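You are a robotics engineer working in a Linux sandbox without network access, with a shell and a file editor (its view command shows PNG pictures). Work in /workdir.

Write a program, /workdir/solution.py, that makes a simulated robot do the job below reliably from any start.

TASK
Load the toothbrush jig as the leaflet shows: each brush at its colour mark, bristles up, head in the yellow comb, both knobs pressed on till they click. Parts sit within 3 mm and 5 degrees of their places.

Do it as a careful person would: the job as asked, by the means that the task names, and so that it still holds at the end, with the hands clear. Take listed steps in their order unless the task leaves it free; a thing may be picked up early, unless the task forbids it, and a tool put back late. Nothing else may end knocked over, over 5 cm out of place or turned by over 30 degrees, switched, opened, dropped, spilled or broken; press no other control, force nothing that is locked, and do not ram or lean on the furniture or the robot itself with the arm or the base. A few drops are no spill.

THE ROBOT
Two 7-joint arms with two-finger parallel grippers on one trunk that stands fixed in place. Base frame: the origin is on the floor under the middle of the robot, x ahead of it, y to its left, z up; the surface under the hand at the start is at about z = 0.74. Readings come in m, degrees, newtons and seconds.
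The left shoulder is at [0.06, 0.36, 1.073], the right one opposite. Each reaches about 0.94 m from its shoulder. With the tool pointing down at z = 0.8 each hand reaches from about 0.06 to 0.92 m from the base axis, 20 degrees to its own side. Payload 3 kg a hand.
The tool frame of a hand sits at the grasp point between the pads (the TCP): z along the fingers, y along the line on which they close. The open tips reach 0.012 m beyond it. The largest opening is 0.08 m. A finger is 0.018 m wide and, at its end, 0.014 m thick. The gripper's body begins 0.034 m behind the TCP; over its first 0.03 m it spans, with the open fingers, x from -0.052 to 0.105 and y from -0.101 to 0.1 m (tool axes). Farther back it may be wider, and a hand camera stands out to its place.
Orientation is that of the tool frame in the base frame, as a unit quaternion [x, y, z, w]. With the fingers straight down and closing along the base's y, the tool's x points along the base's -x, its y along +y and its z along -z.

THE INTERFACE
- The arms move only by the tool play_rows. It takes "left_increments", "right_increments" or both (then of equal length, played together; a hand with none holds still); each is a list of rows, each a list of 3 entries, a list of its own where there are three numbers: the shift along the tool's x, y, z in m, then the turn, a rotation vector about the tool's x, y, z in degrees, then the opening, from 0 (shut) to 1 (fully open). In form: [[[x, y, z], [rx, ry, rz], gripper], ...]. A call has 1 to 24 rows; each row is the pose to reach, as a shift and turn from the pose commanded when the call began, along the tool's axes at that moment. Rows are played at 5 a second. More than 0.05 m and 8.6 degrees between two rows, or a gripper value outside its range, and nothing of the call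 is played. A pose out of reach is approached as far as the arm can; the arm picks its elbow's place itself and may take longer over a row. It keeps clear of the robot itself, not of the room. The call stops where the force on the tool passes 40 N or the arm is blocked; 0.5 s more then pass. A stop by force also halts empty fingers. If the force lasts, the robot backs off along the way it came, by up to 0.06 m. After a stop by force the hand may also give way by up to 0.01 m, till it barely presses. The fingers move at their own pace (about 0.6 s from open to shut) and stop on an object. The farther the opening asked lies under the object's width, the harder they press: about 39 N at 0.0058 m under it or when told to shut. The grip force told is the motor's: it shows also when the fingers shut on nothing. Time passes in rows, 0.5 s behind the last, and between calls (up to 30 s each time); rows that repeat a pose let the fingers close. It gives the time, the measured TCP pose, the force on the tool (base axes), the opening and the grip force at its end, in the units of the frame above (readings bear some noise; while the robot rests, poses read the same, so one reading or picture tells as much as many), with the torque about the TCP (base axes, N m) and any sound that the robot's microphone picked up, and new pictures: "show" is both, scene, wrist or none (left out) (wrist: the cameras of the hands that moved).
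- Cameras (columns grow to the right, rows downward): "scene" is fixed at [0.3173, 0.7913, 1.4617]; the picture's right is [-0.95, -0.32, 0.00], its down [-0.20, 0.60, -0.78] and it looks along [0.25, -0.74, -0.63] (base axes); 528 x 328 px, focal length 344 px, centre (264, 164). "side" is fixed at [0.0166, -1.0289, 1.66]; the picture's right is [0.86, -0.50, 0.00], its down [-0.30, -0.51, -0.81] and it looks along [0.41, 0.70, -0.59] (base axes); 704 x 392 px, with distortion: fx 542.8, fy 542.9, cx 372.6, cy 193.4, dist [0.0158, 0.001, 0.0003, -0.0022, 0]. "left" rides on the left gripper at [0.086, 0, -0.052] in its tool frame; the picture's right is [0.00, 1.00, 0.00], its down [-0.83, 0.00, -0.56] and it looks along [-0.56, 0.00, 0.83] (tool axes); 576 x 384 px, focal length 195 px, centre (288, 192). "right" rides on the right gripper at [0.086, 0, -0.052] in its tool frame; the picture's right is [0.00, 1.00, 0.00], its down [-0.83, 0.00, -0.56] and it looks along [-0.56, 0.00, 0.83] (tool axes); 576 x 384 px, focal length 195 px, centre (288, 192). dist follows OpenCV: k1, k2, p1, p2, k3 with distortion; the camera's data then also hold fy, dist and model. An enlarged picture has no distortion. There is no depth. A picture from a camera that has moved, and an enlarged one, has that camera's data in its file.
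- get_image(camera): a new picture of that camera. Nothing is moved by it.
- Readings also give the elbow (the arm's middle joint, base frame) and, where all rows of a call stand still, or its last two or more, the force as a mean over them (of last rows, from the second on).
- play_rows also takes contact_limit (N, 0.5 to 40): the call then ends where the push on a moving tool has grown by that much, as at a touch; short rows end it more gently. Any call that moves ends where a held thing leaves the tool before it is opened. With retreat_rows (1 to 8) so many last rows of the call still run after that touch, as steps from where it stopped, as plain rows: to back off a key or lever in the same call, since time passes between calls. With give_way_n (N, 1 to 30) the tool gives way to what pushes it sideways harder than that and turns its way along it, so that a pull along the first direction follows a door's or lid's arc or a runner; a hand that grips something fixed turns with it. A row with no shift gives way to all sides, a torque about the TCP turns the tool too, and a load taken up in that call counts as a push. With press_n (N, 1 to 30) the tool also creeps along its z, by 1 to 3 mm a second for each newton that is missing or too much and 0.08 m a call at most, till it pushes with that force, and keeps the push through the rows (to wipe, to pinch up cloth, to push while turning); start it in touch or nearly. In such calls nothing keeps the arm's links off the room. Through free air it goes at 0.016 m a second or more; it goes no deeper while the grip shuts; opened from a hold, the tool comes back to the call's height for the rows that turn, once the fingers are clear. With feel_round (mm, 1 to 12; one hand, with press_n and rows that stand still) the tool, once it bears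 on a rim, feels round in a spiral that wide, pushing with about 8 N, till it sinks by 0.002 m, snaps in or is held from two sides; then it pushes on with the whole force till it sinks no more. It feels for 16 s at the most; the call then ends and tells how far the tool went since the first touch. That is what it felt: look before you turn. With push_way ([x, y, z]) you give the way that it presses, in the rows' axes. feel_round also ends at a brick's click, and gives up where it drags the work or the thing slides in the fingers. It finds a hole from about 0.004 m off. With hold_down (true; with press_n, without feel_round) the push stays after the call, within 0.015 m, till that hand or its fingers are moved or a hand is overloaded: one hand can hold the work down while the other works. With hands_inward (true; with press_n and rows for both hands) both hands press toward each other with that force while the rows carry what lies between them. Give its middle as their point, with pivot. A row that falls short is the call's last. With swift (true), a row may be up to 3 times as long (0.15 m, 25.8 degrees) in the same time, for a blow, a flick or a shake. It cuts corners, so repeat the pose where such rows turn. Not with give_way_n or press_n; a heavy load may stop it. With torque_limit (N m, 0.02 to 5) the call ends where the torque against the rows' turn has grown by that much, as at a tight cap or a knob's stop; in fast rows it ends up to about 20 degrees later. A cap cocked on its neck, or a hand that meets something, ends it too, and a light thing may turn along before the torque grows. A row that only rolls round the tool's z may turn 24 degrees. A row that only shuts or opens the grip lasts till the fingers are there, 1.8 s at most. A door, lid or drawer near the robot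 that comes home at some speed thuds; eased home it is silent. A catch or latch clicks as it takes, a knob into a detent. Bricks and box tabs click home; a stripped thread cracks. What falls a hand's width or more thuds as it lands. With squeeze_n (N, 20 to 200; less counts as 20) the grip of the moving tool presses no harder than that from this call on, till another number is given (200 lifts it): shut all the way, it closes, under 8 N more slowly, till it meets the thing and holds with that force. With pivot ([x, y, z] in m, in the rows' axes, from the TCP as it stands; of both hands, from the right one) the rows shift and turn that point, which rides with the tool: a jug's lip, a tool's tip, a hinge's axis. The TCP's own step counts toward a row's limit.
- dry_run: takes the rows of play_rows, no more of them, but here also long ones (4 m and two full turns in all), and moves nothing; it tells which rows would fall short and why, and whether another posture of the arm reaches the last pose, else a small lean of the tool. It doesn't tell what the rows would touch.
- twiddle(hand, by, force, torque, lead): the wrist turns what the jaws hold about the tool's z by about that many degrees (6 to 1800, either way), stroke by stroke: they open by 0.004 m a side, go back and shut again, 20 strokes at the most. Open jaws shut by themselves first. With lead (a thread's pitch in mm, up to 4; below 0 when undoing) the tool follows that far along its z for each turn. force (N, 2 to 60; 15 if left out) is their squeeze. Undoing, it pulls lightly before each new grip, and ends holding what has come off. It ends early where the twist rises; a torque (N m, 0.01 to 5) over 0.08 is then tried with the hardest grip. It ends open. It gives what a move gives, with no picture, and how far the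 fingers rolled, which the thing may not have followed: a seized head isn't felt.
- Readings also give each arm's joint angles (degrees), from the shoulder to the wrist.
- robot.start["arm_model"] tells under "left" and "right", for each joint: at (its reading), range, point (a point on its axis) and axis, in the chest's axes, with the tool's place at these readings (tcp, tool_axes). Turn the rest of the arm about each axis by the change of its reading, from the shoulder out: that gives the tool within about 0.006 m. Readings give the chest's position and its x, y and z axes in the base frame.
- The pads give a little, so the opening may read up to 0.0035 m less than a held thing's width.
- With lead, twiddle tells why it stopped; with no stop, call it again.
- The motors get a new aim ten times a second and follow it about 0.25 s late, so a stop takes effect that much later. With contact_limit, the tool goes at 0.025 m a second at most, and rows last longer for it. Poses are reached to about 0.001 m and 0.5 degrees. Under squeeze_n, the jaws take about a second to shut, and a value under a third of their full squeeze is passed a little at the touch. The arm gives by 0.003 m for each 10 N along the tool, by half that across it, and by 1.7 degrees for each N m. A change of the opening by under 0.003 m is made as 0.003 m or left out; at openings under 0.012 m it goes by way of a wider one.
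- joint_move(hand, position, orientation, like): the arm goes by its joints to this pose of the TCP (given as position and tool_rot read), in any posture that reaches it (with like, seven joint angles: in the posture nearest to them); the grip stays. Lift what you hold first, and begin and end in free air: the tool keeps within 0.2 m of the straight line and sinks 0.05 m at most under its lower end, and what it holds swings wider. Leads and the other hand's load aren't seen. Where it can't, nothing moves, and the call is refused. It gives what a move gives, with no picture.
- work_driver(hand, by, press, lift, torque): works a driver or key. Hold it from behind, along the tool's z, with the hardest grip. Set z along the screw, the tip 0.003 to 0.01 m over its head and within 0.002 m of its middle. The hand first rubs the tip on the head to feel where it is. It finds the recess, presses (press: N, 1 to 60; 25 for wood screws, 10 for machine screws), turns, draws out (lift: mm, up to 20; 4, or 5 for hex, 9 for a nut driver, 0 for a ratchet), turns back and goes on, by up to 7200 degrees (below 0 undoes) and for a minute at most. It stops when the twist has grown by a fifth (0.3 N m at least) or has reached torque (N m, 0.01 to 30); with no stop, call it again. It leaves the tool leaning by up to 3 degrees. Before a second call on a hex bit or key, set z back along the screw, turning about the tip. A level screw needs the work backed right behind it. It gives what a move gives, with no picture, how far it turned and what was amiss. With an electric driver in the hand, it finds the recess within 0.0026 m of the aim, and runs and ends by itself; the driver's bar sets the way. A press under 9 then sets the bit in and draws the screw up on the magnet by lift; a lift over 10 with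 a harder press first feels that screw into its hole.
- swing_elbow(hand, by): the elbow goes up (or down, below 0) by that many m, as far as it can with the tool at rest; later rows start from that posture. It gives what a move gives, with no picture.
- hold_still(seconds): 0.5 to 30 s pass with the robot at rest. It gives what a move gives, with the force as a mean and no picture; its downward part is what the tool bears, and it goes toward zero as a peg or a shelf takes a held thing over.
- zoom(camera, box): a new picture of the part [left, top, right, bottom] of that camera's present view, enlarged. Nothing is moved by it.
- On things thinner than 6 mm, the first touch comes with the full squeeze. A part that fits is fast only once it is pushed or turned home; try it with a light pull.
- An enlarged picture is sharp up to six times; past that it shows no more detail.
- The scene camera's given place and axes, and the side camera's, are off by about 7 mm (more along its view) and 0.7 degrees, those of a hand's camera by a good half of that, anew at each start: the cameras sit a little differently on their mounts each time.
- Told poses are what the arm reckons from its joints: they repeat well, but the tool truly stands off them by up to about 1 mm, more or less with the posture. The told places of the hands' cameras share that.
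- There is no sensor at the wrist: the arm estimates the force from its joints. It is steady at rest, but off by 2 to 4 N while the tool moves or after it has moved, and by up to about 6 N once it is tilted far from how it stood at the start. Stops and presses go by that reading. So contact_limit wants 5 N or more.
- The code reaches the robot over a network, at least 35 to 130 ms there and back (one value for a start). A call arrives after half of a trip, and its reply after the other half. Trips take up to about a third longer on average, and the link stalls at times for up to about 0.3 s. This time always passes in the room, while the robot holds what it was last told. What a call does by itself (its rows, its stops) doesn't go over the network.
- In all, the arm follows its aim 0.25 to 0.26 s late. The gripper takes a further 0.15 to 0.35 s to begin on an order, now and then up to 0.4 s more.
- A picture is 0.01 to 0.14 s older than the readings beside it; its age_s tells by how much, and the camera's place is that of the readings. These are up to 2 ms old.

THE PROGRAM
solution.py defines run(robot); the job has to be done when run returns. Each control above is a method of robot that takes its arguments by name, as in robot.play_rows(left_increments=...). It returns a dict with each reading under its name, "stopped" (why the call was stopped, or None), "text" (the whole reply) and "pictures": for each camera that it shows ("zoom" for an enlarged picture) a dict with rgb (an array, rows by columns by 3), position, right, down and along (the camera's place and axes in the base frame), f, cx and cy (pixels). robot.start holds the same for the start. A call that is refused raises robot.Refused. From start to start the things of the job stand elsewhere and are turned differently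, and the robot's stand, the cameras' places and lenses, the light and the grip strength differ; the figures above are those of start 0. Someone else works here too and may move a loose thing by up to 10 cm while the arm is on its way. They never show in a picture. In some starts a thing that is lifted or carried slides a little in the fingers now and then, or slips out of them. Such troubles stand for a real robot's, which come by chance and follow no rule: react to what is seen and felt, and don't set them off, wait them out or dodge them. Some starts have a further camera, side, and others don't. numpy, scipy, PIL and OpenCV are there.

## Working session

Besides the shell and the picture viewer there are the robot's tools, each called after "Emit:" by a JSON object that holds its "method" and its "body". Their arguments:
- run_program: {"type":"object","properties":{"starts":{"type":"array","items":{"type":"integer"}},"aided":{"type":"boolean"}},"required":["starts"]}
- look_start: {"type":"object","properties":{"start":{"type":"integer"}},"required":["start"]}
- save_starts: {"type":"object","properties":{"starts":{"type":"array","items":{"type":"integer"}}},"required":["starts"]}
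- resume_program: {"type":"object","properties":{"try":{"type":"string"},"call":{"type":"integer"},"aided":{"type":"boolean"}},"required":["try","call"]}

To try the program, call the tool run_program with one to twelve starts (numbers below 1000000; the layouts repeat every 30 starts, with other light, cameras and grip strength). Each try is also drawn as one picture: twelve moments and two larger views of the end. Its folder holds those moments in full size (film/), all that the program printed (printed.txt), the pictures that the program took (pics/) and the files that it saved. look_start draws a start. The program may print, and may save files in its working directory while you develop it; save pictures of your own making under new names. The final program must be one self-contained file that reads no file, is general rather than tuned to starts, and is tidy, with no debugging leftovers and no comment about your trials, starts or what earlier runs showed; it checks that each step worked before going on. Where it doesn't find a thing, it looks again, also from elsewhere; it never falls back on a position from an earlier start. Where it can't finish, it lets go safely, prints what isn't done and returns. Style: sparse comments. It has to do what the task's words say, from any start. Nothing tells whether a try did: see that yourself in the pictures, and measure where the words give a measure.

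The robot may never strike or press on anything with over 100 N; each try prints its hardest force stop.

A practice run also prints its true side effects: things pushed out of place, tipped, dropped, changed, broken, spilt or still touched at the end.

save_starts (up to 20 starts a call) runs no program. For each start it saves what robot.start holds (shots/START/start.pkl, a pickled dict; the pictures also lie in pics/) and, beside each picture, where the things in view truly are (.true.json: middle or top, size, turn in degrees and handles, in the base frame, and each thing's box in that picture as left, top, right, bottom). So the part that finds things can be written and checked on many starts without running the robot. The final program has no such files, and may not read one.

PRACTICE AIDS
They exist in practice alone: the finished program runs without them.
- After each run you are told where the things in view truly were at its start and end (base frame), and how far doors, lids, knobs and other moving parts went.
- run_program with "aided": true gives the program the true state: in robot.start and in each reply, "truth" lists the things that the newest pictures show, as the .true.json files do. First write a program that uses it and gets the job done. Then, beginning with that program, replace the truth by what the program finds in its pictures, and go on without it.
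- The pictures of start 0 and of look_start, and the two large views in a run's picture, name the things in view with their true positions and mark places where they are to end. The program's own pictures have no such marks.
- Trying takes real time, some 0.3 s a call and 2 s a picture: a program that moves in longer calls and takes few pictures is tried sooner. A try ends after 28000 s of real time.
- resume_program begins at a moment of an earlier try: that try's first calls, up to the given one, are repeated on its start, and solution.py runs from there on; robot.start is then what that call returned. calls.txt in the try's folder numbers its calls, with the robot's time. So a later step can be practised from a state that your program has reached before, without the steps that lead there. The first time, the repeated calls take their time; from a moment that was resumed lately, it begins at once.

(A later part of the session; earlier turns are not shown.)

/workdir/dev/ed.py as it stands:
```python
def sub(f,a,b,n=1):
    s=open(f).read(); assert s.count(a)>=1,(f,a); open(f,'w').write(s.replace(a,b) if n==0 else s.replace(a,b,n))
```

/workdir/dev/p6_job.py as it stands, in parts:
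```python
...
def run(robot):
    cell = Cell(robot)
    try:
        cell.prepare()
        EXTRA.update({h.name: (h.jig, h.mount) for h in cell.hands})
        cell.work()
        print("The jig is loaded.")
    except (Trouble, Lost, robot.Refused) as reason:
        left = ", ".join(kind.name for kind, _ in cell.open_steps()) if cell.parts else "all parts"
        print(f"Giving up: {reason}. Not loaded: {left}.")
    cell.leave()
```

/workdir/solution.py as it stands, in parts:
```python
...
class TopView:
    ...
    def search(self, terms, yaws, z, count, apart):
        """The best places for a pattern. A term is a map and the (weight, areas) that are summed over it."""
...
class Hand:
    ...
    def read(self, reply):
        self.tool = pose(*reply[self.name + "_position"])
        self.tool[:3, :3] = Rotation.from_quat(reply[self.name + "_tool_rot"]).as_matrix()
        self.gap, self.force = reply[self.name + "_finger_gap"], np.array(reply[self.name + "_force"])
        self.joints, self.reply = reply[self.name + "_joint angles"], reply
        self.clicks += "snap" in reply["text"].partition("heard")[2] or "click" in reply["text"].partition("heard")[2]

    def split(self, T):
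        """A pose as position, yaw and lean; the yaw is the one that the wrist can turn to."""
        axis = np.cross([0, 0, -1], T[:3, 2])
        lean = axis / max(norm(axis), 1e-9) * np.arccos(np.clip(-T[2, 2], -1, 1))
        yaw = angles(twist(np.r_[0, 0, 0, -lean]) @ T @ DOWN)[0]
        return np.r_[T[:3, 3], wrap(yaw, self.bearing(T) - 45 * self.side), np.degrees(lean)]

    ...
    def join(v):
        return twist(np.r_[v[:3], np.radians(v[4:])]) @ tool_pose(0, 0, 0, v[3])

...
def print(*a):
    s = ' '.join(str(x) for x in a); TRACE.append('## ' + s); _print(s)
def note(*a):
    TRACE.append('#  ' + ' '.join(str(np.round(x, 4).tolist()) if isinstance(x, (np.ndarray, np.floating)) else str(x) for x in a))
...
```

Emit:
{"method": "run_program", "body": {"starts": [66,69,73,70,74,75,76,77]}}

```text
start 66: the program ran to its end; ended at 2109 s after 1087 calls; force stops 0; side effects: none; picture: runs/038_start66/film.png
truly, at the start (base frame, m): handle comb middle [0.507, 0.013, 0.753], turned 87.0 degrees; neck comb middle [0.818, 0.027, 0.753], turned -93.0 degrees; sample toothbrush middle [0.323, 0.335, 0.749], turned -76.0 degrees; sample toothbrush middle [0.422, -0.31, 0.749], turned -127.0 degrees; sample toothbrush middle [0.622, 0.431, 0.749], turned 98.0 degrees; sample toothbrush middle [0.569, -0.256, 0.749], turned -123.0 degrees; sample toothbrush middle [0.812, 0.305, 0.749], turned -100.0 degrees; sample toothbrush middle [0.75, -0.231, 0.749], turned 77.0 degrees; sample toothbrush middle [0.532, 0.356, 0.749], turned -73.0 degrees; sample toothbrush middle [0.869, -0.273, 0.749], turned -107.0 degrees; sample toothbrush middle [0.684, -0.28, 0.749], turned -81.0 degrees; sample toothbrush middle [0.705, 0.465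, 0.749], turned 102.0 degrees; keeper bar middle [0.873, 0.055, 0.745], turned -93.0 degrees; push knob middle [0.468, 0.302, 0.749], turned 119.0 degrees; push knob middle [0.397, -0.146, 0.749], turned -69.0 degrees
truly, at the end (base frame, m): handle comb middle [0.635, 0.05, 0.763], turned 90.0 degrees; neck comb middle [0.732, 0.05, 0.763], turned 90.0 degrees; sample toothbrush middle [0.683, 0.181, 0.775], turned 0.0 degrees; sample toothbrush middle [0.684, 0.151, 0.775], turned 0.0 degrees; sample toothbrush middle [0.684, 0.122, 0.775], turned 0.0 degrees; sample toothbrush middle [0.684, 0.006, 0.775], turned 0.0 degrees; sample toothbrush middle [0.684, 0.064, 0.775], turned 0.0 degrees; sample toothbrush middle [0.683, 0.035, 0.775], turned 0.0 degrees; sample toothbrush middle [0.683, 0.093, 0.775], turned 0.0 degrees; sample toothbrush middle [0.684, -0.023, 0.775], turned 0.0 degrees; sample toothbrush middle [0.685, -0.081, 0.775], turned 0.0 degrees; sample toothbrush middle [0.684, -0.052, 0.775], turned 0.0 degrees; keeper bar middle [0.689, 0.05, 0.784], turned -90.0 degrees; push knob middle [0.689, 0.216, 0.799], turned 119.0 degrees; push knob middle [0.689, -0.116, 0.799], turned -25.0 degrees
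faults {1, 11, 5, 15} {3, 11, 14}
Looking again: the blue comb slipped out of the fingers.
Looking again: no blue comb is in sight.
Looking again: no blue comb is in sight.
Looking again: no blue comb is in sight.
Looking again: the green brush slipped out of the fingers.
Looking again: the pink brush slipped out of the fingers.
Looking again: the orange brush slipped out of the fingers.
Looking again: the orange brush slipped out of the fingers.
Looking again: the brass knob slipped out of the fingers.
Looking again: the brass knob slipped out of the fingers.
The jig is loaded.
real 1930 cpu 405

start 69: the program ran to its end; ended at 2530 s after 1210 calls; force stops 0; side effects: none; picture: runs/038_start69/film.png
truly, at the start (base frame, m): handle comb middle [0.436, 0.019, 0.753], turned 47.0 degrees; neck comb middle [0.811, 0.017, 0.753], turned -91.0 degrees; sample toothbrush middle [0.402, 0.358, 0.749], turned 145.0 degrees; sample toothbrush middle [0.355, -0.272, 0.749], turned -119.0 degrees; sample toothbrush middle [0.659, 0.461, 0.749], turned -82.0 degrees; sample toothbrush middle [0.553, -0.315, 0.749], turned 84.0 degrees; sample toothbrush middle [0.941, 0.334, 0.749], turned 151.0 degrees; sample toothbrush middle [0.732, -0.307, 0.749], turned 85.0 degrees; sample toothbrush middle [0.582, 0.36, 0.749], turned 92.0 degrees; sample toothbrush middle [0.84, -0.311, 0.749], turned -79.0 degrees; sample toothbrush middle [0.688, -0.301, 0.749], turned 87.0 degrees; sample toothbrush middle [0.803, 0.303, 0.749], turned -89.0 degrees; keeper bar middle [0.879, 0.084, 0.745], turned -92.0 degrees; push knob middle [0.513, 0.257, 0.749], turned -173.0 degrees; push knob middle [0.546, -0.149, 0.749], turned -142.0 degrees
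truly, at the end (base frame, m): handle comb middle [0.635, 0.05, 0.763], turned 90.0 degrees; neck comb middle [0.732, 0.05, 0.763], turned -90.0 degrees; sample toothbrush middle [0.685, 0.18, 0.775], turned 0.0 degrees; sample toothbrush middle [0.683, 0.151, 0.775], turned 0.0 degrees; sample toothbrush middle [0.683, 0.122, 0.775], turned 0.0 degrees; sample toothbrush middle [0.683, 0.064, 0.775], turned 0.0 degrees; sample toothbrush middle [0.683, 0.006, 0.775], turned 0.0 degrees; sample toothbrush middle [0.684, 0.093, 0.775], turned 0.0 degrees; sample toothbrush middle [0.683, 0.035, 0.775], turned 0.0 degrees; sample toothbrush middle [0.683, -0.023, 0.775], turned 0.0 degrees; sample toothbrush middle [0.683, -0.081, 0.775], turned 0.0 degrees; sample toothbrush middle [0.683, -0.052, 0.775], turned 0.0 degrees; keeper bar middle [0.689, 0.05, 0.784], turned -90.0 degrees; push knob middle [0.689, 0.216, 0.799], turned -172.0 degrees; push knob middle [0.689, -0.116, 0.799], turned -144.0 degrees
faults {1, 10, 4, 15} {10, 3, 15}
Looking again: the blue comb slipped out of the fingers.
Looking again: the white brush slipped out of the fingers.
Looking again: the white brush slipped out of the fingers.
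Looking again: the white brush is not where it was.
Looking again: the right hand was stopped on its way.
Looking again: the orange brush slipped out of the fingers.
Looking again: the brass knob slipped out of the fingers.
The jig is loaded.
real 2230 cpu 463

start 73: the program ran to its end; ended at 1868 s after 969 calls; force stops 0; side effects: none; picture: runs/038_start73/film.png
truly, at the start (base frame, m): handle comb middle [0.5, -0.017, 0.753], turned -69.0 degrees; neck comb middle [0.824, -0.02, 0.753], turned -90.0 degrees; sample toothbrush middle [0.497, 0.269, 0.749], turned -129.0 degrees; sample toothbrush middle [0.421, -0.31, 0.749], turned -81.0 degrees; sample toothbrush middle [0.675, 0.374, 0.749], turned 91.0 degrees; sample toothbrush middle [0.539, -0.276, 0.749], turned -78.0 degrees; sample toothbrush middle [0.884, 0.273, 0.749], turned -24.0 degrees; sample toothbrush middle [0.761, -0.278, 0.749], turned 85.0 degrees; sample toothbrush middle [0.598, 0.328, 0.749], turned 81.0 degrees; sample toothbrush middle [0.857, -0.343, 0.749], turned 107.0 degrees; sample toothbrush middle [0.661, -0.297, 0.749], turned -64.0 degrees; sample toothbrush middle [0.753, 0.454, 0.749], turned -118.0 degrees; keeper bar middle [0.871, 0.035, 0.745], turned -91.0 degrees; push knob middle [0.399, 0.082, 0.749], turned 2.0 degrees; push knob middle [0.399, -0.102, 0.749], turned 55.0 degrees
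truly, at the end (base frame, m): handle comb middle [0.635, 0.05, 0.763], turned -90.0 degrees; neck comb middle [0.732, 0.05, 0.763], turned 90.0 degrees; sample toothbrush middle [0.684, 0.181, 0.775], turned 0.0 degrees; sample toothbrush middle [0.684, 0.152, 0.775], turned 0.0 degrees; sample toothbrush middle [0.684, 0.123, 0.775], turned 0.0 degrees; sample toothbrush middle [0.685, 0.065, 0.775], turned 0.0 degrees; sample toothbrush middle [0.683, 0.094, 0.775], turned 0.0 degrees; sample toothbrush middle [0.683, 0.036, 0.775], turned 0.0 degrees; sample toothbrush middle [0.683, 0.006, 0.775], turned 0.0 degrees; sample toothbrush middle [0.683, -0.022, 0.775], turned 0.0 degrees; sample toothbrush middle [0.683, -0.08, 0.775], turned 0.0 degrees; sample toothbrush middle [0.683, -0.051, 0.775], turned 0.0 degrees; keeper bar middle [0.689, 0.05, 0.784], turned -90.0 degrees; push knob middle [0.689, 0.216, 0.799], turned 3.0 degrees; push knob middle [0.689, -0.116, 0.799], turned 56.0 degrees
faults {10, 3, 4, 14} {8, 3, 14}
Looking again: the yellow comb slipped out of the fingers.
Looking again: the white brush slipped out of the fingers.
Looking again: no white brush is in sight.
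Looking again: the orange brush slipped out of the fingers.
Looking again: the orange brush was not gripped.
Looking again: the red bar slipped out of the fingers.
The jig is loaded.
real 1676 cpu 292

start 70: the program ran to its end; ended at 1504 s after 811 calls; force stops 1, the hardest at 40 N; side effects: none; picture: runs/038_start70/film.png
truly, at the start (base frame, m): handle comb middle [0.539, -0.007, 0.753], turned -84.0 degrees; neck comb middle [0.814, -0.086, 0.753], turned -97.0 degrees; sample toothbrush middle [0.502, 0.304, 0.749], turned -88.0 degrees; sample toothbrush middle [0.484, -0.272, 0.749], turned 124.0 degrees; sample toothbrush middle [0.651, 0.286, 0.749], turned -92.0 degrees; sample toothbrush middle [0.574, -0.499, 0.749], turned 94.0 degrees; sample toothbrush middle [0.847, 0.275, 0.749], turned 52.0 degrees; sample toothbrush middle [0.734, -0.441, 0.749], turned -101.0 degrees; sample toothbrush middle [0.575, 0.296, 0.749], turned 68.0 degrees; sample toothbrush middle [0.8, -0.359, 0.749], turned -89.0 degrees; sample toothbrush middle [0.644, -0.381, 0.749], turned -91.0 degrees; sample toothbrush middle [0.742, 0.307, 0.749], turned 87.0 degrees; keeper bar middle [0.881, -0.081, 0.745], turned -93.0 degrees; push knob middle [0.451, 0.015, 0.749], turned 96.0 degrees; push knob middle [0.577, -0.251, 0.749], turned -50.0 degrees
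truly, at the end (base frame, m): handle comb middle [0.635, -0.05, 0.763], turned -90.0 degrees; neck comb middle [0.732, -0.05, 0.763], turned -90.0 degrees; sample toothbrush middle [0.684, 0.08, 0.775], turned 0.0 degrees; sample toothbrush middle [0.683, 0.051, 0.775], turned 0.0 degrees; sample toothbrush middle [0.683, 0.023, 0.775], turned 0.0 degrees; sample toothbrush middle [0.683, -0.093, 0.775], turned 0.0 degrees; sample toothbrush middle [0.683, -0.006, 0.775], turned 0.0 degrees; sample toothbrush middle [0.684, -0.064, 0.775], turned 0.0 degrees; sample toothbrush middle [0.684, -0.035, 0.775], turned 0.0 degrees; sample toothbrush middle [0.684, -0.122, 0.775], turned 0.0 degrees; sample toothbrush middle [0.686, -0.18, 0.775], turned 0.0 degrees; sample toothbrush middle [0.684, -0.151, 0.775], turned 0.0 degrees; keeper bar middle [0.689, -0.05, 0.784], turned -90.0 degrees; push knob middle [0.689, 0.116, 0.799], turned 96.0 degrees; push knob middle [0.689, -0.216, 0.799], turned 114.0 degrees
faults {1, 10, 6, 15} {3, 4, 14}
Looking again: the blue comb slipped out of the fingers.
Looking again: the white brush slipped out of the fingers.
Looking again: the pink brush slipped out of the fingers.
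Looking again: the brass knob slipped out of the fingers.
The jig is loaded.
real 1376 cpu 196

start 74: the program ran to its end; ended at 1570 s after 829 calls; force stops 0; side effects: none; picture: runs/038_start74/film.png
truly, at the start (base frame, m): handle comb middle [0.448, 0.162, 0.753], turned -74.0 degrees; neck comb middle [0.826, 0.165, 0.753], turned 90.0 degrees; sample toothbrush middle [0.417, 0.461, 0.749], turned -55.0 degrees; sample toothbrush middle [0.403, -0.253, 0.749], turned 138.0 degrees; sample toothbrush middle [0.683, 0.548, 0.749], turned 88.0 degrees; sample toothbrush middle [0.545, -0.207, 0.749], turned 86.0 degrees; sample toothbrush middle [0.866, 0.519, 0.749], turned 142.0 degrees; sample toothbrush middle [0.755, -0.176, 0.749], turned 90.0 degrees; sample toothbrush middle [0.565, 0.459, 0.749], turned -47.0 degrees; sample toothbrush middle [0.845, -0.261, 0.749], turned -86.0 degrees; sample toothbrush middle [0.669, -0.215, 0.749], turned -95.0 degrees; sample toothbrush middle [0.733, 0.434, 0.749], turned -89.0 degrees; keeper bar middle [0.864, 0.182, 0.745], turned -90.0 degrees; push knob middle [0.524, 0.256, 0.749], turned 101.0 degrees; push knob middle [0.506, -0.042, 0.749], turned 89.0 degrees
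truly, at the end (base frame, m): handle comb middle [0.635, 0.151, 0.763], turned -90.0 degrees; neck comb middle [0.732, 0.15, 0.763], turned 90.0 degrees; sample toothbrush middle [0.683, 0.281, 0.775], turned 0.0 degrees; sample toothbrush middle [0.684, 0.251, 0.775], turned 0.0 degrees; sample toothbrush middle [0.683, 0.223, 0.775], turned -1.0 degrees; sample toothbrush middle [0.683, 0.107, 0.775], turned -1.0 degrees; sample toothbrush middle [0.683, 0.194, 0.775], turned -1.0 degrees; sample toothbrush middle [0.684, 0.136, 0.775], turned -1.0 degrees; sample toothbrush middle [0.683, 0.165, 0.775], turned -1.0 degrees; sample toothbrush middle [0.683, 0.078, 0.775], turned 0.0 degrees; sample toothbrush middle [0.684, 0.02, 0.775], turned 0.0 degrees; sample toothbrush middle [0.684, 0.049, 0.775], turned -1.0 degrees; keeper bar middle [0.689, 0.149, 0.784], turned -90.0 degrees; push knob middle [0.689, 0.316, 0.799], turned 129.0 degrees; push knob middle [0.689, -0.016, 0.799], turned 90.0 degrees
faults {10, 2, 5, 15} {3, 7, 15}
Looking again: the blue comb slipped out of the fingers.
Looking again: the white brush slipped out of the fingers.
Looking again: the orange brush slipped out of the fingers.
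Looking again: the brass knob slipped out of the fingers.
The jig is loaded.
real 1420 cpu 196

start 75: the program ran to its end; ended at 1439 s after 775 calls; force stops 1, the hardest at 40 N; side effects: none; picture: runs/038_start75/film.png
truly, at the start (base frame, m): handle comb middle [0.443, 0.042, 0.753], turned 133.0 degrees; neck comb middle [0.8, -0.055, 0.753], turned -88.0 degrees; sample toothbrush middle [0.405, 0.338, 0.749], turned -160.0 degrees; sample toothbrush middle [0.549, -0.219, 0.749], turned -92.0 degrees; sample toothbrush middle [0.659, 0.357, 0.749], turned 92.0 degrees; sample toothbrush middle [0.609, -0.242, 0.749], turned 86.0 degrees; sample toothbrush middle [0.817, 0.342, 0.749], turned -101.0 degrees; sample toothbrush middle [0.745, -0.3, 0.749], turned 96.0 degrees; sample toothbrush middle [0.544, 0.418, 0.749], turned 95.0 degrees; sample toothbrush middle [0.924, -0.227, 0.749], turned -42.0 degrees; sample toothbrush middle [0.681, -0.27, 0.749], turned -77.0 degrees; sample toothbrush middle [0.724, 0.349, 0.749], turned 87.0 degrees; keeper bar middle [0.868, 0.051, 0.745], turned -89.0 degrees; push knob middle [0.417, 0.217, 0.749], turned 62.0 degrees; push knob middle [0.465, -0.206, 0.749], turned 127.0 degrees
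truly, at the end (base frame, m): handle comb middle [0.635, 0.05, 0.763], turned 90.0 degrees; neck comb middle [0.732, 0.05, 0.763], turned -90.0 degrees; sample toothbrush middle [0.683, 0.18, 0.775], turned 0.0 degrees; sample toothbrush middle [0.683, 0.151, 0.775], turned 0.0 degrees; sample toothbrush middle [0.684, 0.122, 0.775], turned 0.0 degrees; sample toothbrush middle [0.684, 0.035, 0.775], turned 0.0 degrees; sample toothbrush middle [0.683, 0.064, 0.775], turned 0.0 degrees; sample toothbrush middle [0.683, 0.006, 0.775], turned 0.0 degrees; sample toothbrush middle [0.684, 0.093, 0.775], turned 0.0 degrees; sample toothbrush middle [0.684, -0.023, 0.775], turned 0.0 degrees; sample toothbrush middle [0.683, -0.081, 0.775], turned 0.0 degrees; sample toothbrush middle [0.685, -0.052, 0.775], turned 0.0 degrees; keeper bar middle [0.689, 0.05, 0.784], turned -90.0 degrees; push knob middle [0.689, 0.216, 0.799], turned 64.0 degrees; push knob middle [0.689, -0.116, 0.799], turned -95.0 degrees
faults {1, 11, 14, 6} {3, 12, 14}
Looking again: the yellow comb slipped out of the fingers.
Looking again: the pink brush slipped out of the fingers.
Looking again: the pink brush slipped out of the fingers.
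Looking again: the brass knob slipped out of the fingers.
The jig is loaded.
real 1310 cpu 168

start 76: the program ran to its end; ended at 1771 s after 943 calls; force stops 1, the hardest at 40 N; side effects: none; picture: runs/038_start76/film.png
truly, at the start (base frame, m): handle comb middle [0.433, -0.001, 0.753], turned 134.0 degrees; neck comb middle [0.823, -0.016, 0.753], turned -93.0 degrees; sample toothbrush middle [0.489, 0.281, 0.749], turned -91.0 degrees; sample toothbrush middle [0.374, -0.352, 0.749], turned -19.0 degrees; sample toothbrush middle [0.668, 0.292, 0.749], turned 97.0 degrees; sample toothbrush middle [0.518, -0.365, 0.749], turned 79.0 degrees; sample toothbrush middle [0.834, 0.282, 0.749], turned -116.0 degrees; sample toothbrush middle [0.721, -0.488, 0.749], turned -89.0 degrees; sample toothbrush middle [0.54, 0.282, 0.749], turned 78.0 degrees; sample toothbrush middle [0.786, -0.324, 0.749], turned -103.0 degrees; sample toothbrush middle [0.606, -0.434, 0.749], turned 100.0 degrees; sample toothbrush middle [0.75, 0.245, 0.749], turned -82.0 degrees; keeper bar middle [0.877, -0.05, 0.745], turned -90.0 degrees; push knob middle [0.586, 0.151, 0.749], turned 55.0 degrees; push knob middle [0.458, -0.213, 0.749], turned 106.0 degrees
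truly, at the end (base frame, m): handle comb middle [0.635, -0.049, 0.763], turned 90.0 degrees; neck comb middle [0.732, -0.05, 0.763], turned 90.0 degrees; sample toothbrush middle [0.684, 0.081, 0.775], turned 0.0 degrees; sample toothbrush middle [0.683, 0.051, 0.775], turned 0.0 degrees; sample toothbrush middle [0.685, 0.023, 0.775], turned -1.0 degrees; sample toothbrush middle [0.683, -0.064, 0.775], turned 0.0 degrees; sample toothbrush middle [0.683, -0.035, 0.775], turned 0.0 degrees; sample toothbrush middle [0.683, -0.093, 0.775], turned 0.0 degrees; sample toothbrush middle [0.684, -0.006, 0.775], turned 0.0 degrees; sample toothbrush middle [0.684, -0.122, 0.775], turned -1.0 degrees; sample toothbrush middle [0.683, -0.18, 0.775], turned 0.0 degrees; sample toothbrush middle [0.683, -0.151, 0.775], turned 0.0 degrees; keeper bar middle [0.689, -0.049, 0.784], turned -90.0 degrees; push knob middle [0.689, 0.116, 0.799], turned 55.0 degrees; push knob middle [0.689, -0.216, 0.799], turned 106.0 degrees
faults {10, 3, 5, 14} {3, 11, 14}
Looking again: the yellow comb is not where it was.
Looking again: the yellow comb slipped out of the fingers.
Looking again: the right hand was stopped on its way.
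Looking again: the white brush slipped out of the fingers.
Looking again: the orange brush slipped out of the fingers.
Looking again: the red bar slipped out of the fingers.
The jig is loaded.
real 1620 cpu 257

start 77: the program ran to its end; ended at 1454 s after 795 calls; force stops 0; side effects: none; picture: runs/038_start77/film.png
truly, at the start (base frame, m): handle comb middle [0.498, -0.014, 0.753], turned 79.0 degrees; neck comb middle [0.824, 0.006, 0.753], turned -89.0 degrees; sample toothbrush middle [0.47, 0.396, 0.749], turned 108.0 degrees; sample toothbrush middle [0.412, -0.326, 0.749], turned 145.0 degrees; sample toothbrush middle [0.685, 0.403, 0.749], turned 94.0 degrees; sample toothbrush middle [0.613, -0.382, 0.749], turned 93.0 degrees; sample toothbrush middle [0.815, 0.384, 0.749], turned -90.0 degrees; sample toothbrush middle [0.737, -0.266, 0.749], turned 95.0 degrees; sample toothbrush middle [0.603, 0.34, 0.749], turned -68.0 degrees; sample toothbrush middle [0.86, -0.367, 0.749], turned -78.0 degrees; sample toothbrush middle [0.663, -0.294, 0.749], turned -84.0 degrees; sample toothbrush middle [0.758, 0.383, 0.749], turned -97.0 degrees; keeper bar middle [0.869, 0.049, 0.745], turned -91.0 degrees; push knob middle [0.449, 0.174, 0.749], turned 153.0 degrees; push knob middle [0.396, -0.126, 0.749], turned -119.0 degrees
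truly, at the end (base frame, m): handle comb middle [0.635, 0.05, 0.763], turned 90.0 degrees; neck comb middle [0.732, 0.05, 0.763], turned -90.0 degrees; sample toothbrush middle [0.685, 0.181, 0.775], turned 0.0 degrees; sample toothbrush middle [0.683, 0.151, 0.775], turned 0.0 degrees; sample toothbrush middle [0.683, 0.123, 0.775], turned 0.0 degrees; sample toothbrush middle [0.683, 0.007, 0.775], turned 0.0 degrees; sample toothbrush middle [0.684, 0.094, 0.775], turned 0.0 degrees; sample toothbrush middle [0.683, 0.036, 0.775], turned 0.0 degrees; sample toothbrush middle [0.683, 0.065, 0.775], turned 0.0 degrees; sample toothbrush middle [0.683, -0.022, 0.775], turned 0.0 degrees; sample toothbrush middle [0.684, -0.08, 0.775], turned 0.0 degrees; sample toothbrush middle [0.684, -0.052, 0.775], turned 0.0 degrees; keeper bar middle [0.689, 0.05, 0.784], turned -90.0 degrees; push knob middle [0.689, 0.216, 0.799], turned 38.0 degrees; push knob middle [0.689, -0.116, 0.799], turned -117.0 degrees
faults {8, 2, 4, 14} {3, 14, 6}
Looking again: the yellow comb slipped out of the fingers.
Looking again: the white brush slipped out of the fingers.
Looking again: the orange brush slipped out of the fingers.
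Looking again: the orange brush was not gripped.
Looking again: the brass knob slipped out of the fingers.
The jig is loaded.
real 1344 cpu 177
```

```bash
cd /workdir/runs; f(){ sed -n $2,$3p $1/trace.txt | sed -E 's/, /,/g; s/ M \[[^]]*\]//' | cut -c1-300; echo; }; for r in 69 76; do n=$(grep -n "stopped on its way" 038_start$r/trace.txt | head -1 | cut -d: -f1); f 038_start$r $((n-6)) $((n+2)); done; for r in 70 75; do n=$(grep -n "stops so far" 038_start$r/trace.txt | head -1 | cut -d: -f1); f 038_start$r $((n-5)) $((n+2)); done
```

```text
1454.6 r [572.5,-305.6,934.2] [88.3,22.1,-4.6] gap 11.6 grip 32.0 F [-0.3,1.4,0.4] q [126,-9,-124,137,25,36,-107] v207 
1458.4 r [620.0,-610.1,951.3] [0.2,0.3,0.0] gap 11.6 grip 32.2 F [-0.6,-0.6,-0.6] q [120,-24,-141,111,-19,52,-12] v207 
1459.4 r [620.0,-609.6,953.3] [-0.2,-0.2,-0.1] gap 11.6 grip 31.7 F [-1.3,-0.9,-0.2] q [120,-23,-141,111,-19,51,-11] v207 
#  unwind right [119.7,-23.4,-140.9,111.4,-18.9,51.4,-11.4]
1464.1 r [506.4,67.4,805.6] [83.9,-7.0,0.5] gap 11.6 grip 31.2 F [0.9,-1.6,-1.5] q [164,-97,-91,101,-98,97,1] v207 right hand out of reach,approached as far as the arm can: row 19 (row 19: joint 1,2 at its end (1 is at the shoulder); short by 0.008 m and 1.0 degrees)
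1464.9 r [506.9,67.2,806.4] [83.9,-7.3,0.2] gap 11.6 grip 32.8 F [-0.8,-0.1,-2.2] q [164,-98,-90,101,-99,99,1] v207 right hand out of reach,approached as far as the arm can: row 1 (row 1: joint 1,2 at its end (1 is at the shoulder); short by 0.023 m and 3.0 degrees)
## Looking again: the right hand was stopped on its way.
1466.2 r [506.3,67.0,846.7] [83.9,-7.4,0.3] gap 11.6 grip 31.4 F [-1.5,-0.2,-2.0] q [164,-90,-91,102,-91,97,1] v207 
#  gauge white brush 0.83 [-0.57,0.27,0.0,0.03,0.0,-0.0]

#  recognise [(1,0.59,[751.0,-90.0,0.0,-8.0]),(1,0.49,[751.0,90.0,-0.0,5.0]),(0,0.47,[754.0,90.0,-0.0,-25.0]),(0,0.47,[754.0,-90.0,0.0,25.0]),(2,0.3,[751.0,90.0,-0.0,14.0])]
#  examine yellow comb [0.0,-0.0,90.0] 0.5945 [654.92,-30.84,748.86,-90.05,0.09,0.0]
#  drag yellow comb right [654.92,-30.86,774.86,-0.05,-0.0,180.0] [-0.0001,-0.105,-0.0]
332.3 r [655.1,-31.3,829.5] [180.0,-0.2,0.0] gap 40.0 grip 0.0 F [-1.6,0.6,2.0] q [27,41,2,96,-2,44,-150] v54 
#  sight yellow comb 0.71 [651.55,-30.64,748.86,-90.19,0.09,-0.0] [-0.2,-3.37,0.0,-0.14,0.0,0.0]
333.6 r [652.3,-31.3,788.9] [179.9,-0.2,0.2] gap 0.0 grip 0.2 F [-0.4,-0.5,2.1] q [28,45,1,95,-1,40,-150] v55 stops so far: 1,the hardest at 40 N | stopped in row 3 (right hand): the force on the tool passed its limit at 40 N (the readings are from after the stop); the commanded pose is now the meas
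## Looking again: the right hand was stopped on its way.
334.4 r [652.4,-31.7,789.0] [179.9,-0.2,0.2] gap 4.0 grip 0.1 F [-0.6,-0.7,2.4] q [28,45,1,95,-1,40,-150] v55 stops so far: 1,the hardest at 40 N
335.9 r [652.0,-30.8,844.7] [179.9,-0.2,0.2] gap 4.0 grip 0.1 F [-1.4,-0.5,0.7] q [28,39,2,97,-2,45,-150] v55 stops so far: 1,the hardest at 40 N

#  drag blue comb right [603.62,-41.1,777.11,-89.61,-0.0,180.0] [0.0007,-0.105,-0.0]
181.0 r [603.8,-40.7,832.0] [90.2,0.2,0.0] gap 40.0 grip 0.0 F [-0.1,1.8,0.7] q [43,34,-13,109,12,38,-67] v35 
#  sight blue comb 0.93 [604.04,-41.22,751.11,-89.51,0.04,0.0] [0.13,0.43,0.0,0.1,0.0,-0.0]
182.3 r [604.0,-41.4,785.1] [90.3,0.2,0.0] gap 0.0 grip 19.2 F [-0.4,1.9,1.2] q [41,40,-11,108,13,34,-68] v36 
183.7 r [604.3,-41.2,776.2] [90.8,0.2,0.0] gap 0.0 grip 19.7 F [0.4,0.3,1.2] q [42,41,-12,107,14,34,-70] v36 stopped in row 2 (right hand): the force on the tool changed by as much as was asked; the commanded pose now lies on the row's line,as far along as the tool got
185.8 r [608.1,-55.1,776.7] [90.6,0.2,-0.3] gap 8.7 grip 0.0 F [7.2,2.2,1.2] q [41,40,-12,108,14,33,-71] v36 stops so far: 1,the hardest at 40 N | stopped in row 8 (right hand): the force on the tool passed its limit at 40 N (the readings are from after the stop); the commanded pose is now the measu
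187.5 r [605.0,-54.3,831.1] [90.8,0.1,-0.1] gap 50.2 grip 0.0 F [-0.3,2.8,-0.3] q [42,33,-13,110,12,38,-69] v36 stops so far: 1,the hardest at 40 N
188.5 r [607.5,-54.6,831.4] [90.8,0.1,-0.1] gap 50.2 grip 0.1 F [-1.2,2.7,0.8] q [42,34,-13,110,12,38,-69] v36 stops so far: 1,the hardest at 40 N

855.0 r [619.9,-610.3,951.5] [0.2,-0.1,-0.2] gap 30.4 grip 0.0 F [2.2,0.3,-1.4] q [-26,19,2,112,-1,49,-24] v125 
856.0 r [620.4,-609.7,953.4] [-0.3,0.3,-0.1] gap 30.4 grip 0.0 F [1.8,0.4,-0.9] q [-26,19,2,112,0,50,-24] v125 
861.1 l [499.0,51.6,790.5] [-88.5,1.4,0.1] gap 12.0 grip 24.7 F [0.8,0.9,-1.2] q [54,29,-17,128,17,26,-64] v125 
#  gauge pink brush 0.86 [-8.5,-0.36,3.25,0.71,1.12,-0.0]
862.8 l [499.2,43.5,759.0] [-89.4,0.7,-0.2] gap 12.0 grip 24.8 F [0.0,-0.6,-0.9] q [52,34,-14,126,18,23,-66] v126 
864.0 l [499.3,43.5,752.2] [-89.5,0.4,0.1] gap 12.0 grip 24.7 F [0.4,-0.6,-1.5] q [51,35,-13,125,19,22,-67] v126 stops so far: 1,the hardest at 40 N | stopped in row 1 (left hand): the force on the tool passed its limit at 40 N (the readings are from after the stop); the commanded pose is now the me
#  off [-0.04,-1.0,6.67,-0.12,0.16,-0.13]
865.2 l [499.4,43.5,752.1] [-89.5,0.4,0.1] gap 21.8 grip 0.0 F [0.4,-0.6,-1.5] q [51,35,-13,125,19,22,-67] v126 stops so far: 1,the hardest at 40 N
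```

```bash
cd /workdir/dev; mkdir -p v4; cp p[0-9]*.py v4/; python3 - <<'E'
from ed import sub
sub('p6_job.py','''    except (Trouble, Lost, robot.Refused) as reason:
        left''','''    except Exception as reason:
        left''')
E
cat > final.py <<'E'
import ast,glob,re
src=''.join(open(f).read().rstrip('\n')+'\n\n\n' for f in sorted(glob.glob('p[0-9]*.py')))
L=src.split('\n'); drop=set()
for n in ast.walk(ast.parse(src)):
    if isinstance(n,(ast.Expr,ast.Assign)):
        t=ast.get_source_segment(src,n)
        if t.startswith(('note(','TAG[','EXTRA.')): drop|=set(range(n.lineno-1,n.end_lineno))
out='\n'.join(l for i,l in enumerate(L) if i not in drop).rstrip('\n')+'\n'
ast.parse(out); open('../solution.py','w').write(out)
words=re.findall(r'[A-Za-z_]\w*',out)
import collections; c=collections.Counter(words)
names=set()
for n in ast.walk(ast.parse(out)):
    if isinstance(n,(ast.FunctionDef,ast.ClassDef)): names.add(n.name)
    if isinstance(n,ast.Name) and isinstance(n.ctx,ast.Store): names.add(n.id)
    if isinstance(n,ast.Attribute) and isinstance(n.ctx,ast.Store): names.add(n.attr)
    if isinstance(n,ast.arg): names.add(n.arg)
loads={n.id for n in ast.walk(ast.parse(out)) if isinstance(n,ast.Name) and isinstance(n.ctx,ast.Load)}|{n.attr for n in ast.walk(ast.parse(out)) if isinstance(n,ast.Attribute) and isinstance(n.ctx,ast.Load)}
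print('never read:',sorted(names-loads))
for f in ast.walk(ast.parse(out)):
    if isinstance(f,ast.FunctionDef):
        st={n.id for n in ast.walk(f) if isinstance(n,ast.Name) and isinstance(n.ctx,ast.Store)}|{a.arg for a in f.args.args}
        ld={n.id for n in ast.walk(f) if isinstance(n,ast.Name) and isinstance(n.ctx,ast.Load)}
        if st-ld-{'_','self'}: print('unused local',f.name,st-ld-{'_'})
print(len(out.split('\n')),'lines; long:',[(i+1,len(l)) for i,l in enumerate(out.split('\n')) if len(l)>120])
print([w for w in ('note','show','TAG','EXTRA','open','pickle') if re.search(r'\b'+w+r'\b[(\[.]',out)])
E
python3 final.py; python3 -m pyflakes ../solution.py 2>&1 | head
```

```text
never read: ['_', '__init__', 'run']
unused local spot_leaflet {'agreement'}
1666 lines; long: [(161, 122), (615, 131), (647, 124), (687, 122), (737, 126), (899, 121), (927, 129), (1053, 122), (1061, 122), (1195, 125), (1196, 121), (1231, 121), (1247, 121), (1260, 122), (1283, 129), (1295, 130), (1344, 123), (1378, 121), (1566, 122)]
[]
python3.13: No module named pyflakes
```

```bash
cd /workdir/dev; awk 'length>120 {print FILENAME":"FNR": "$0}' p[0-9]*.py | grep -v "note("; grep -n "is self.hands\[0\]\|is hands\[0\]\|is BAR:\]\|\* (not\|\* (kind\|\* fit_for\|\* (stance\|int(T\[1" p[0-9]*.py
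```

```text
p2_shapes.py:45:     rings = [np.column_stack([np.full(12, x), 1.035 * w * np.cos(a), (high + low + 1.035 * (high - low) * np.sin(a)) / 2])
p3_vision.py:366:         return [(1.0, [disc(0, 0, 0, 6)]), (-1.0, [disc(22 * np.cos(a), 22 * np.sin(a), 0, 4) for a in np.arange(12) * np.pi / 6])]
p3_vision.py:399:         placed = apply(T, points @ Rotation.from_rotvec(trials[:, 3:]).as_matrix().transpose(0, 2, 1) + trials[:, None, :3])
p3_vision.py:440:     bore, rim = (np.median(view.sample("lit brass", view.project(apply(T, disc(0, 0, 0, r)))[0][None])) for r in (1.5, 6))
p4_hand.py:33:         self.f, self.centre, self.size = first["f"], np.array([first["cx"], first["cy"]]), np.array(first["rgb"].shape[1::-1])
p5_plan.py:28:         self.cost = self.off / 40 + abs(pitch) / 20 + abs(roll) / 6 + abs(skew) / 8 + (lift - 1.5) / 10 + (6 - slack) / 6
p5_plan.py:56:             (-60, -35, -8, 16), (0, 180), (24, -24, 32, -32, 38, -38), (0,), (1.6,), (6,), (20, -20, 32, -32, 45, -45, 56, -56))]
p5_plan.py:182:         if turn[2, :3] @ axis - axis[2] > 0.4 and room.top.clearance(HAND_BODY, pose(0.6, 0, room.table) @ hold) > 7 * MM:
p5_plan.py:190:     return plan_tilt(hands, room, seat_room, part, seat) if part.kind.sort == "knob" else plan_handover(hands, room, part)
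p6_job.py:97:                 self.jig, agreement = fit([("light", PLATE_RIM), ("not light", SOCKETS)], jig, [view], FLAT, None, (8, 4, 2))
p6_job.py:98:                 self.marks = read_marks([view], fit([("not light", SOCKETS)], self.jig, [view], SHIFTS, None, (4, 2))[0])
p6_job.py:135:         return [wanted for wanted, _ in self.steps()].count(kind) - sum(part.kind.upright is kind for part in self.parts)
p6_job.py:151:             lines = [old.T @ pose(z=old.kind.back / 2) for old in before if old.kind.upright is kind and old.seat is None
p6_job.py:164:             self.take_stock([view for hand in self.hands[::-1] for view in self.overview(hand, 0.06)] + views, self.parts)
p6_job.py:187:         tools = [tool_pose(*line[:2, 3], self.table + 0.1 + 0.4 * kind.half, angles(line)[0] + yaw) for yaw in (0, 90, 180, 270)]
p6_job.py:200:             view = self.look_from(hand, tool_pose(*T[:2, 3], T[2, 3] + 0.07, yaw), apply(T, block((-20, 20), (-20, 20), (0, 20))))
p6_job.py:251:         T, agreement = fit(part.kind.outline, part.T, views, ROUND if part.kind.sort == "knob" else FLAT, self.cover(part),
p6_job.py:287:         jig, agreement = fit(outline, hand.jig, views, FLAT if offset is None else SHIFTS, self.cover(hand.part, *combs),
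p6_job.py:477:         parts = sorted(self.loose(kind), key=lambda part: norm((part.T - seat)[:3, 3]) if kind is KNOB else -part.T[1, 3])
p3_vision.py:172:    best = fit_level(kind.outline, T, views, None, reaches, FLAT[kind is BAR:])
p3_vision.py:176:            other = fit(kind.outline, slid, views, UPRIGHT[kind is BAR:], None, reaches)
p3_vision.py:396:    spread = np.r_[20, 15, 20, np.array((0, 150, 100)) * (kind is not KNOB)] * MM
p5_plan.py:46:        places = [29 * tooth for tooth in range(-5, 6)] + [132, -132] * (kind is kind.upright)
p5_plan.py:115:        for target in [seat @ pose(yaw=turn) for turn in kind.turns] * fit_for_seat(kind, grasp):
p5_plan.py:159:        taker = hands[giver is hands[0]]
p5_plan.py:214:        for length in np.arange(0.015, 0.11 * (not tips_over), 0.015):
p6_job.py:64:        self.park(self.hands[hand is self.hands[0]])
p6_job.py:174:        return self.hands[int(T[1, 3] < self.jig[1, 3] / 2)]
p6_job.py:199:            yaw = angles(T)[0] * (stance is LYING_KNOB)
p6_job.py:295:        T, part.agreement = fit_level(part.kind.outline, part.T, [view], freedom=FLAT[part.kind is BAR:])
p6_job.py:487:        for part in parts * (not fallen):
```

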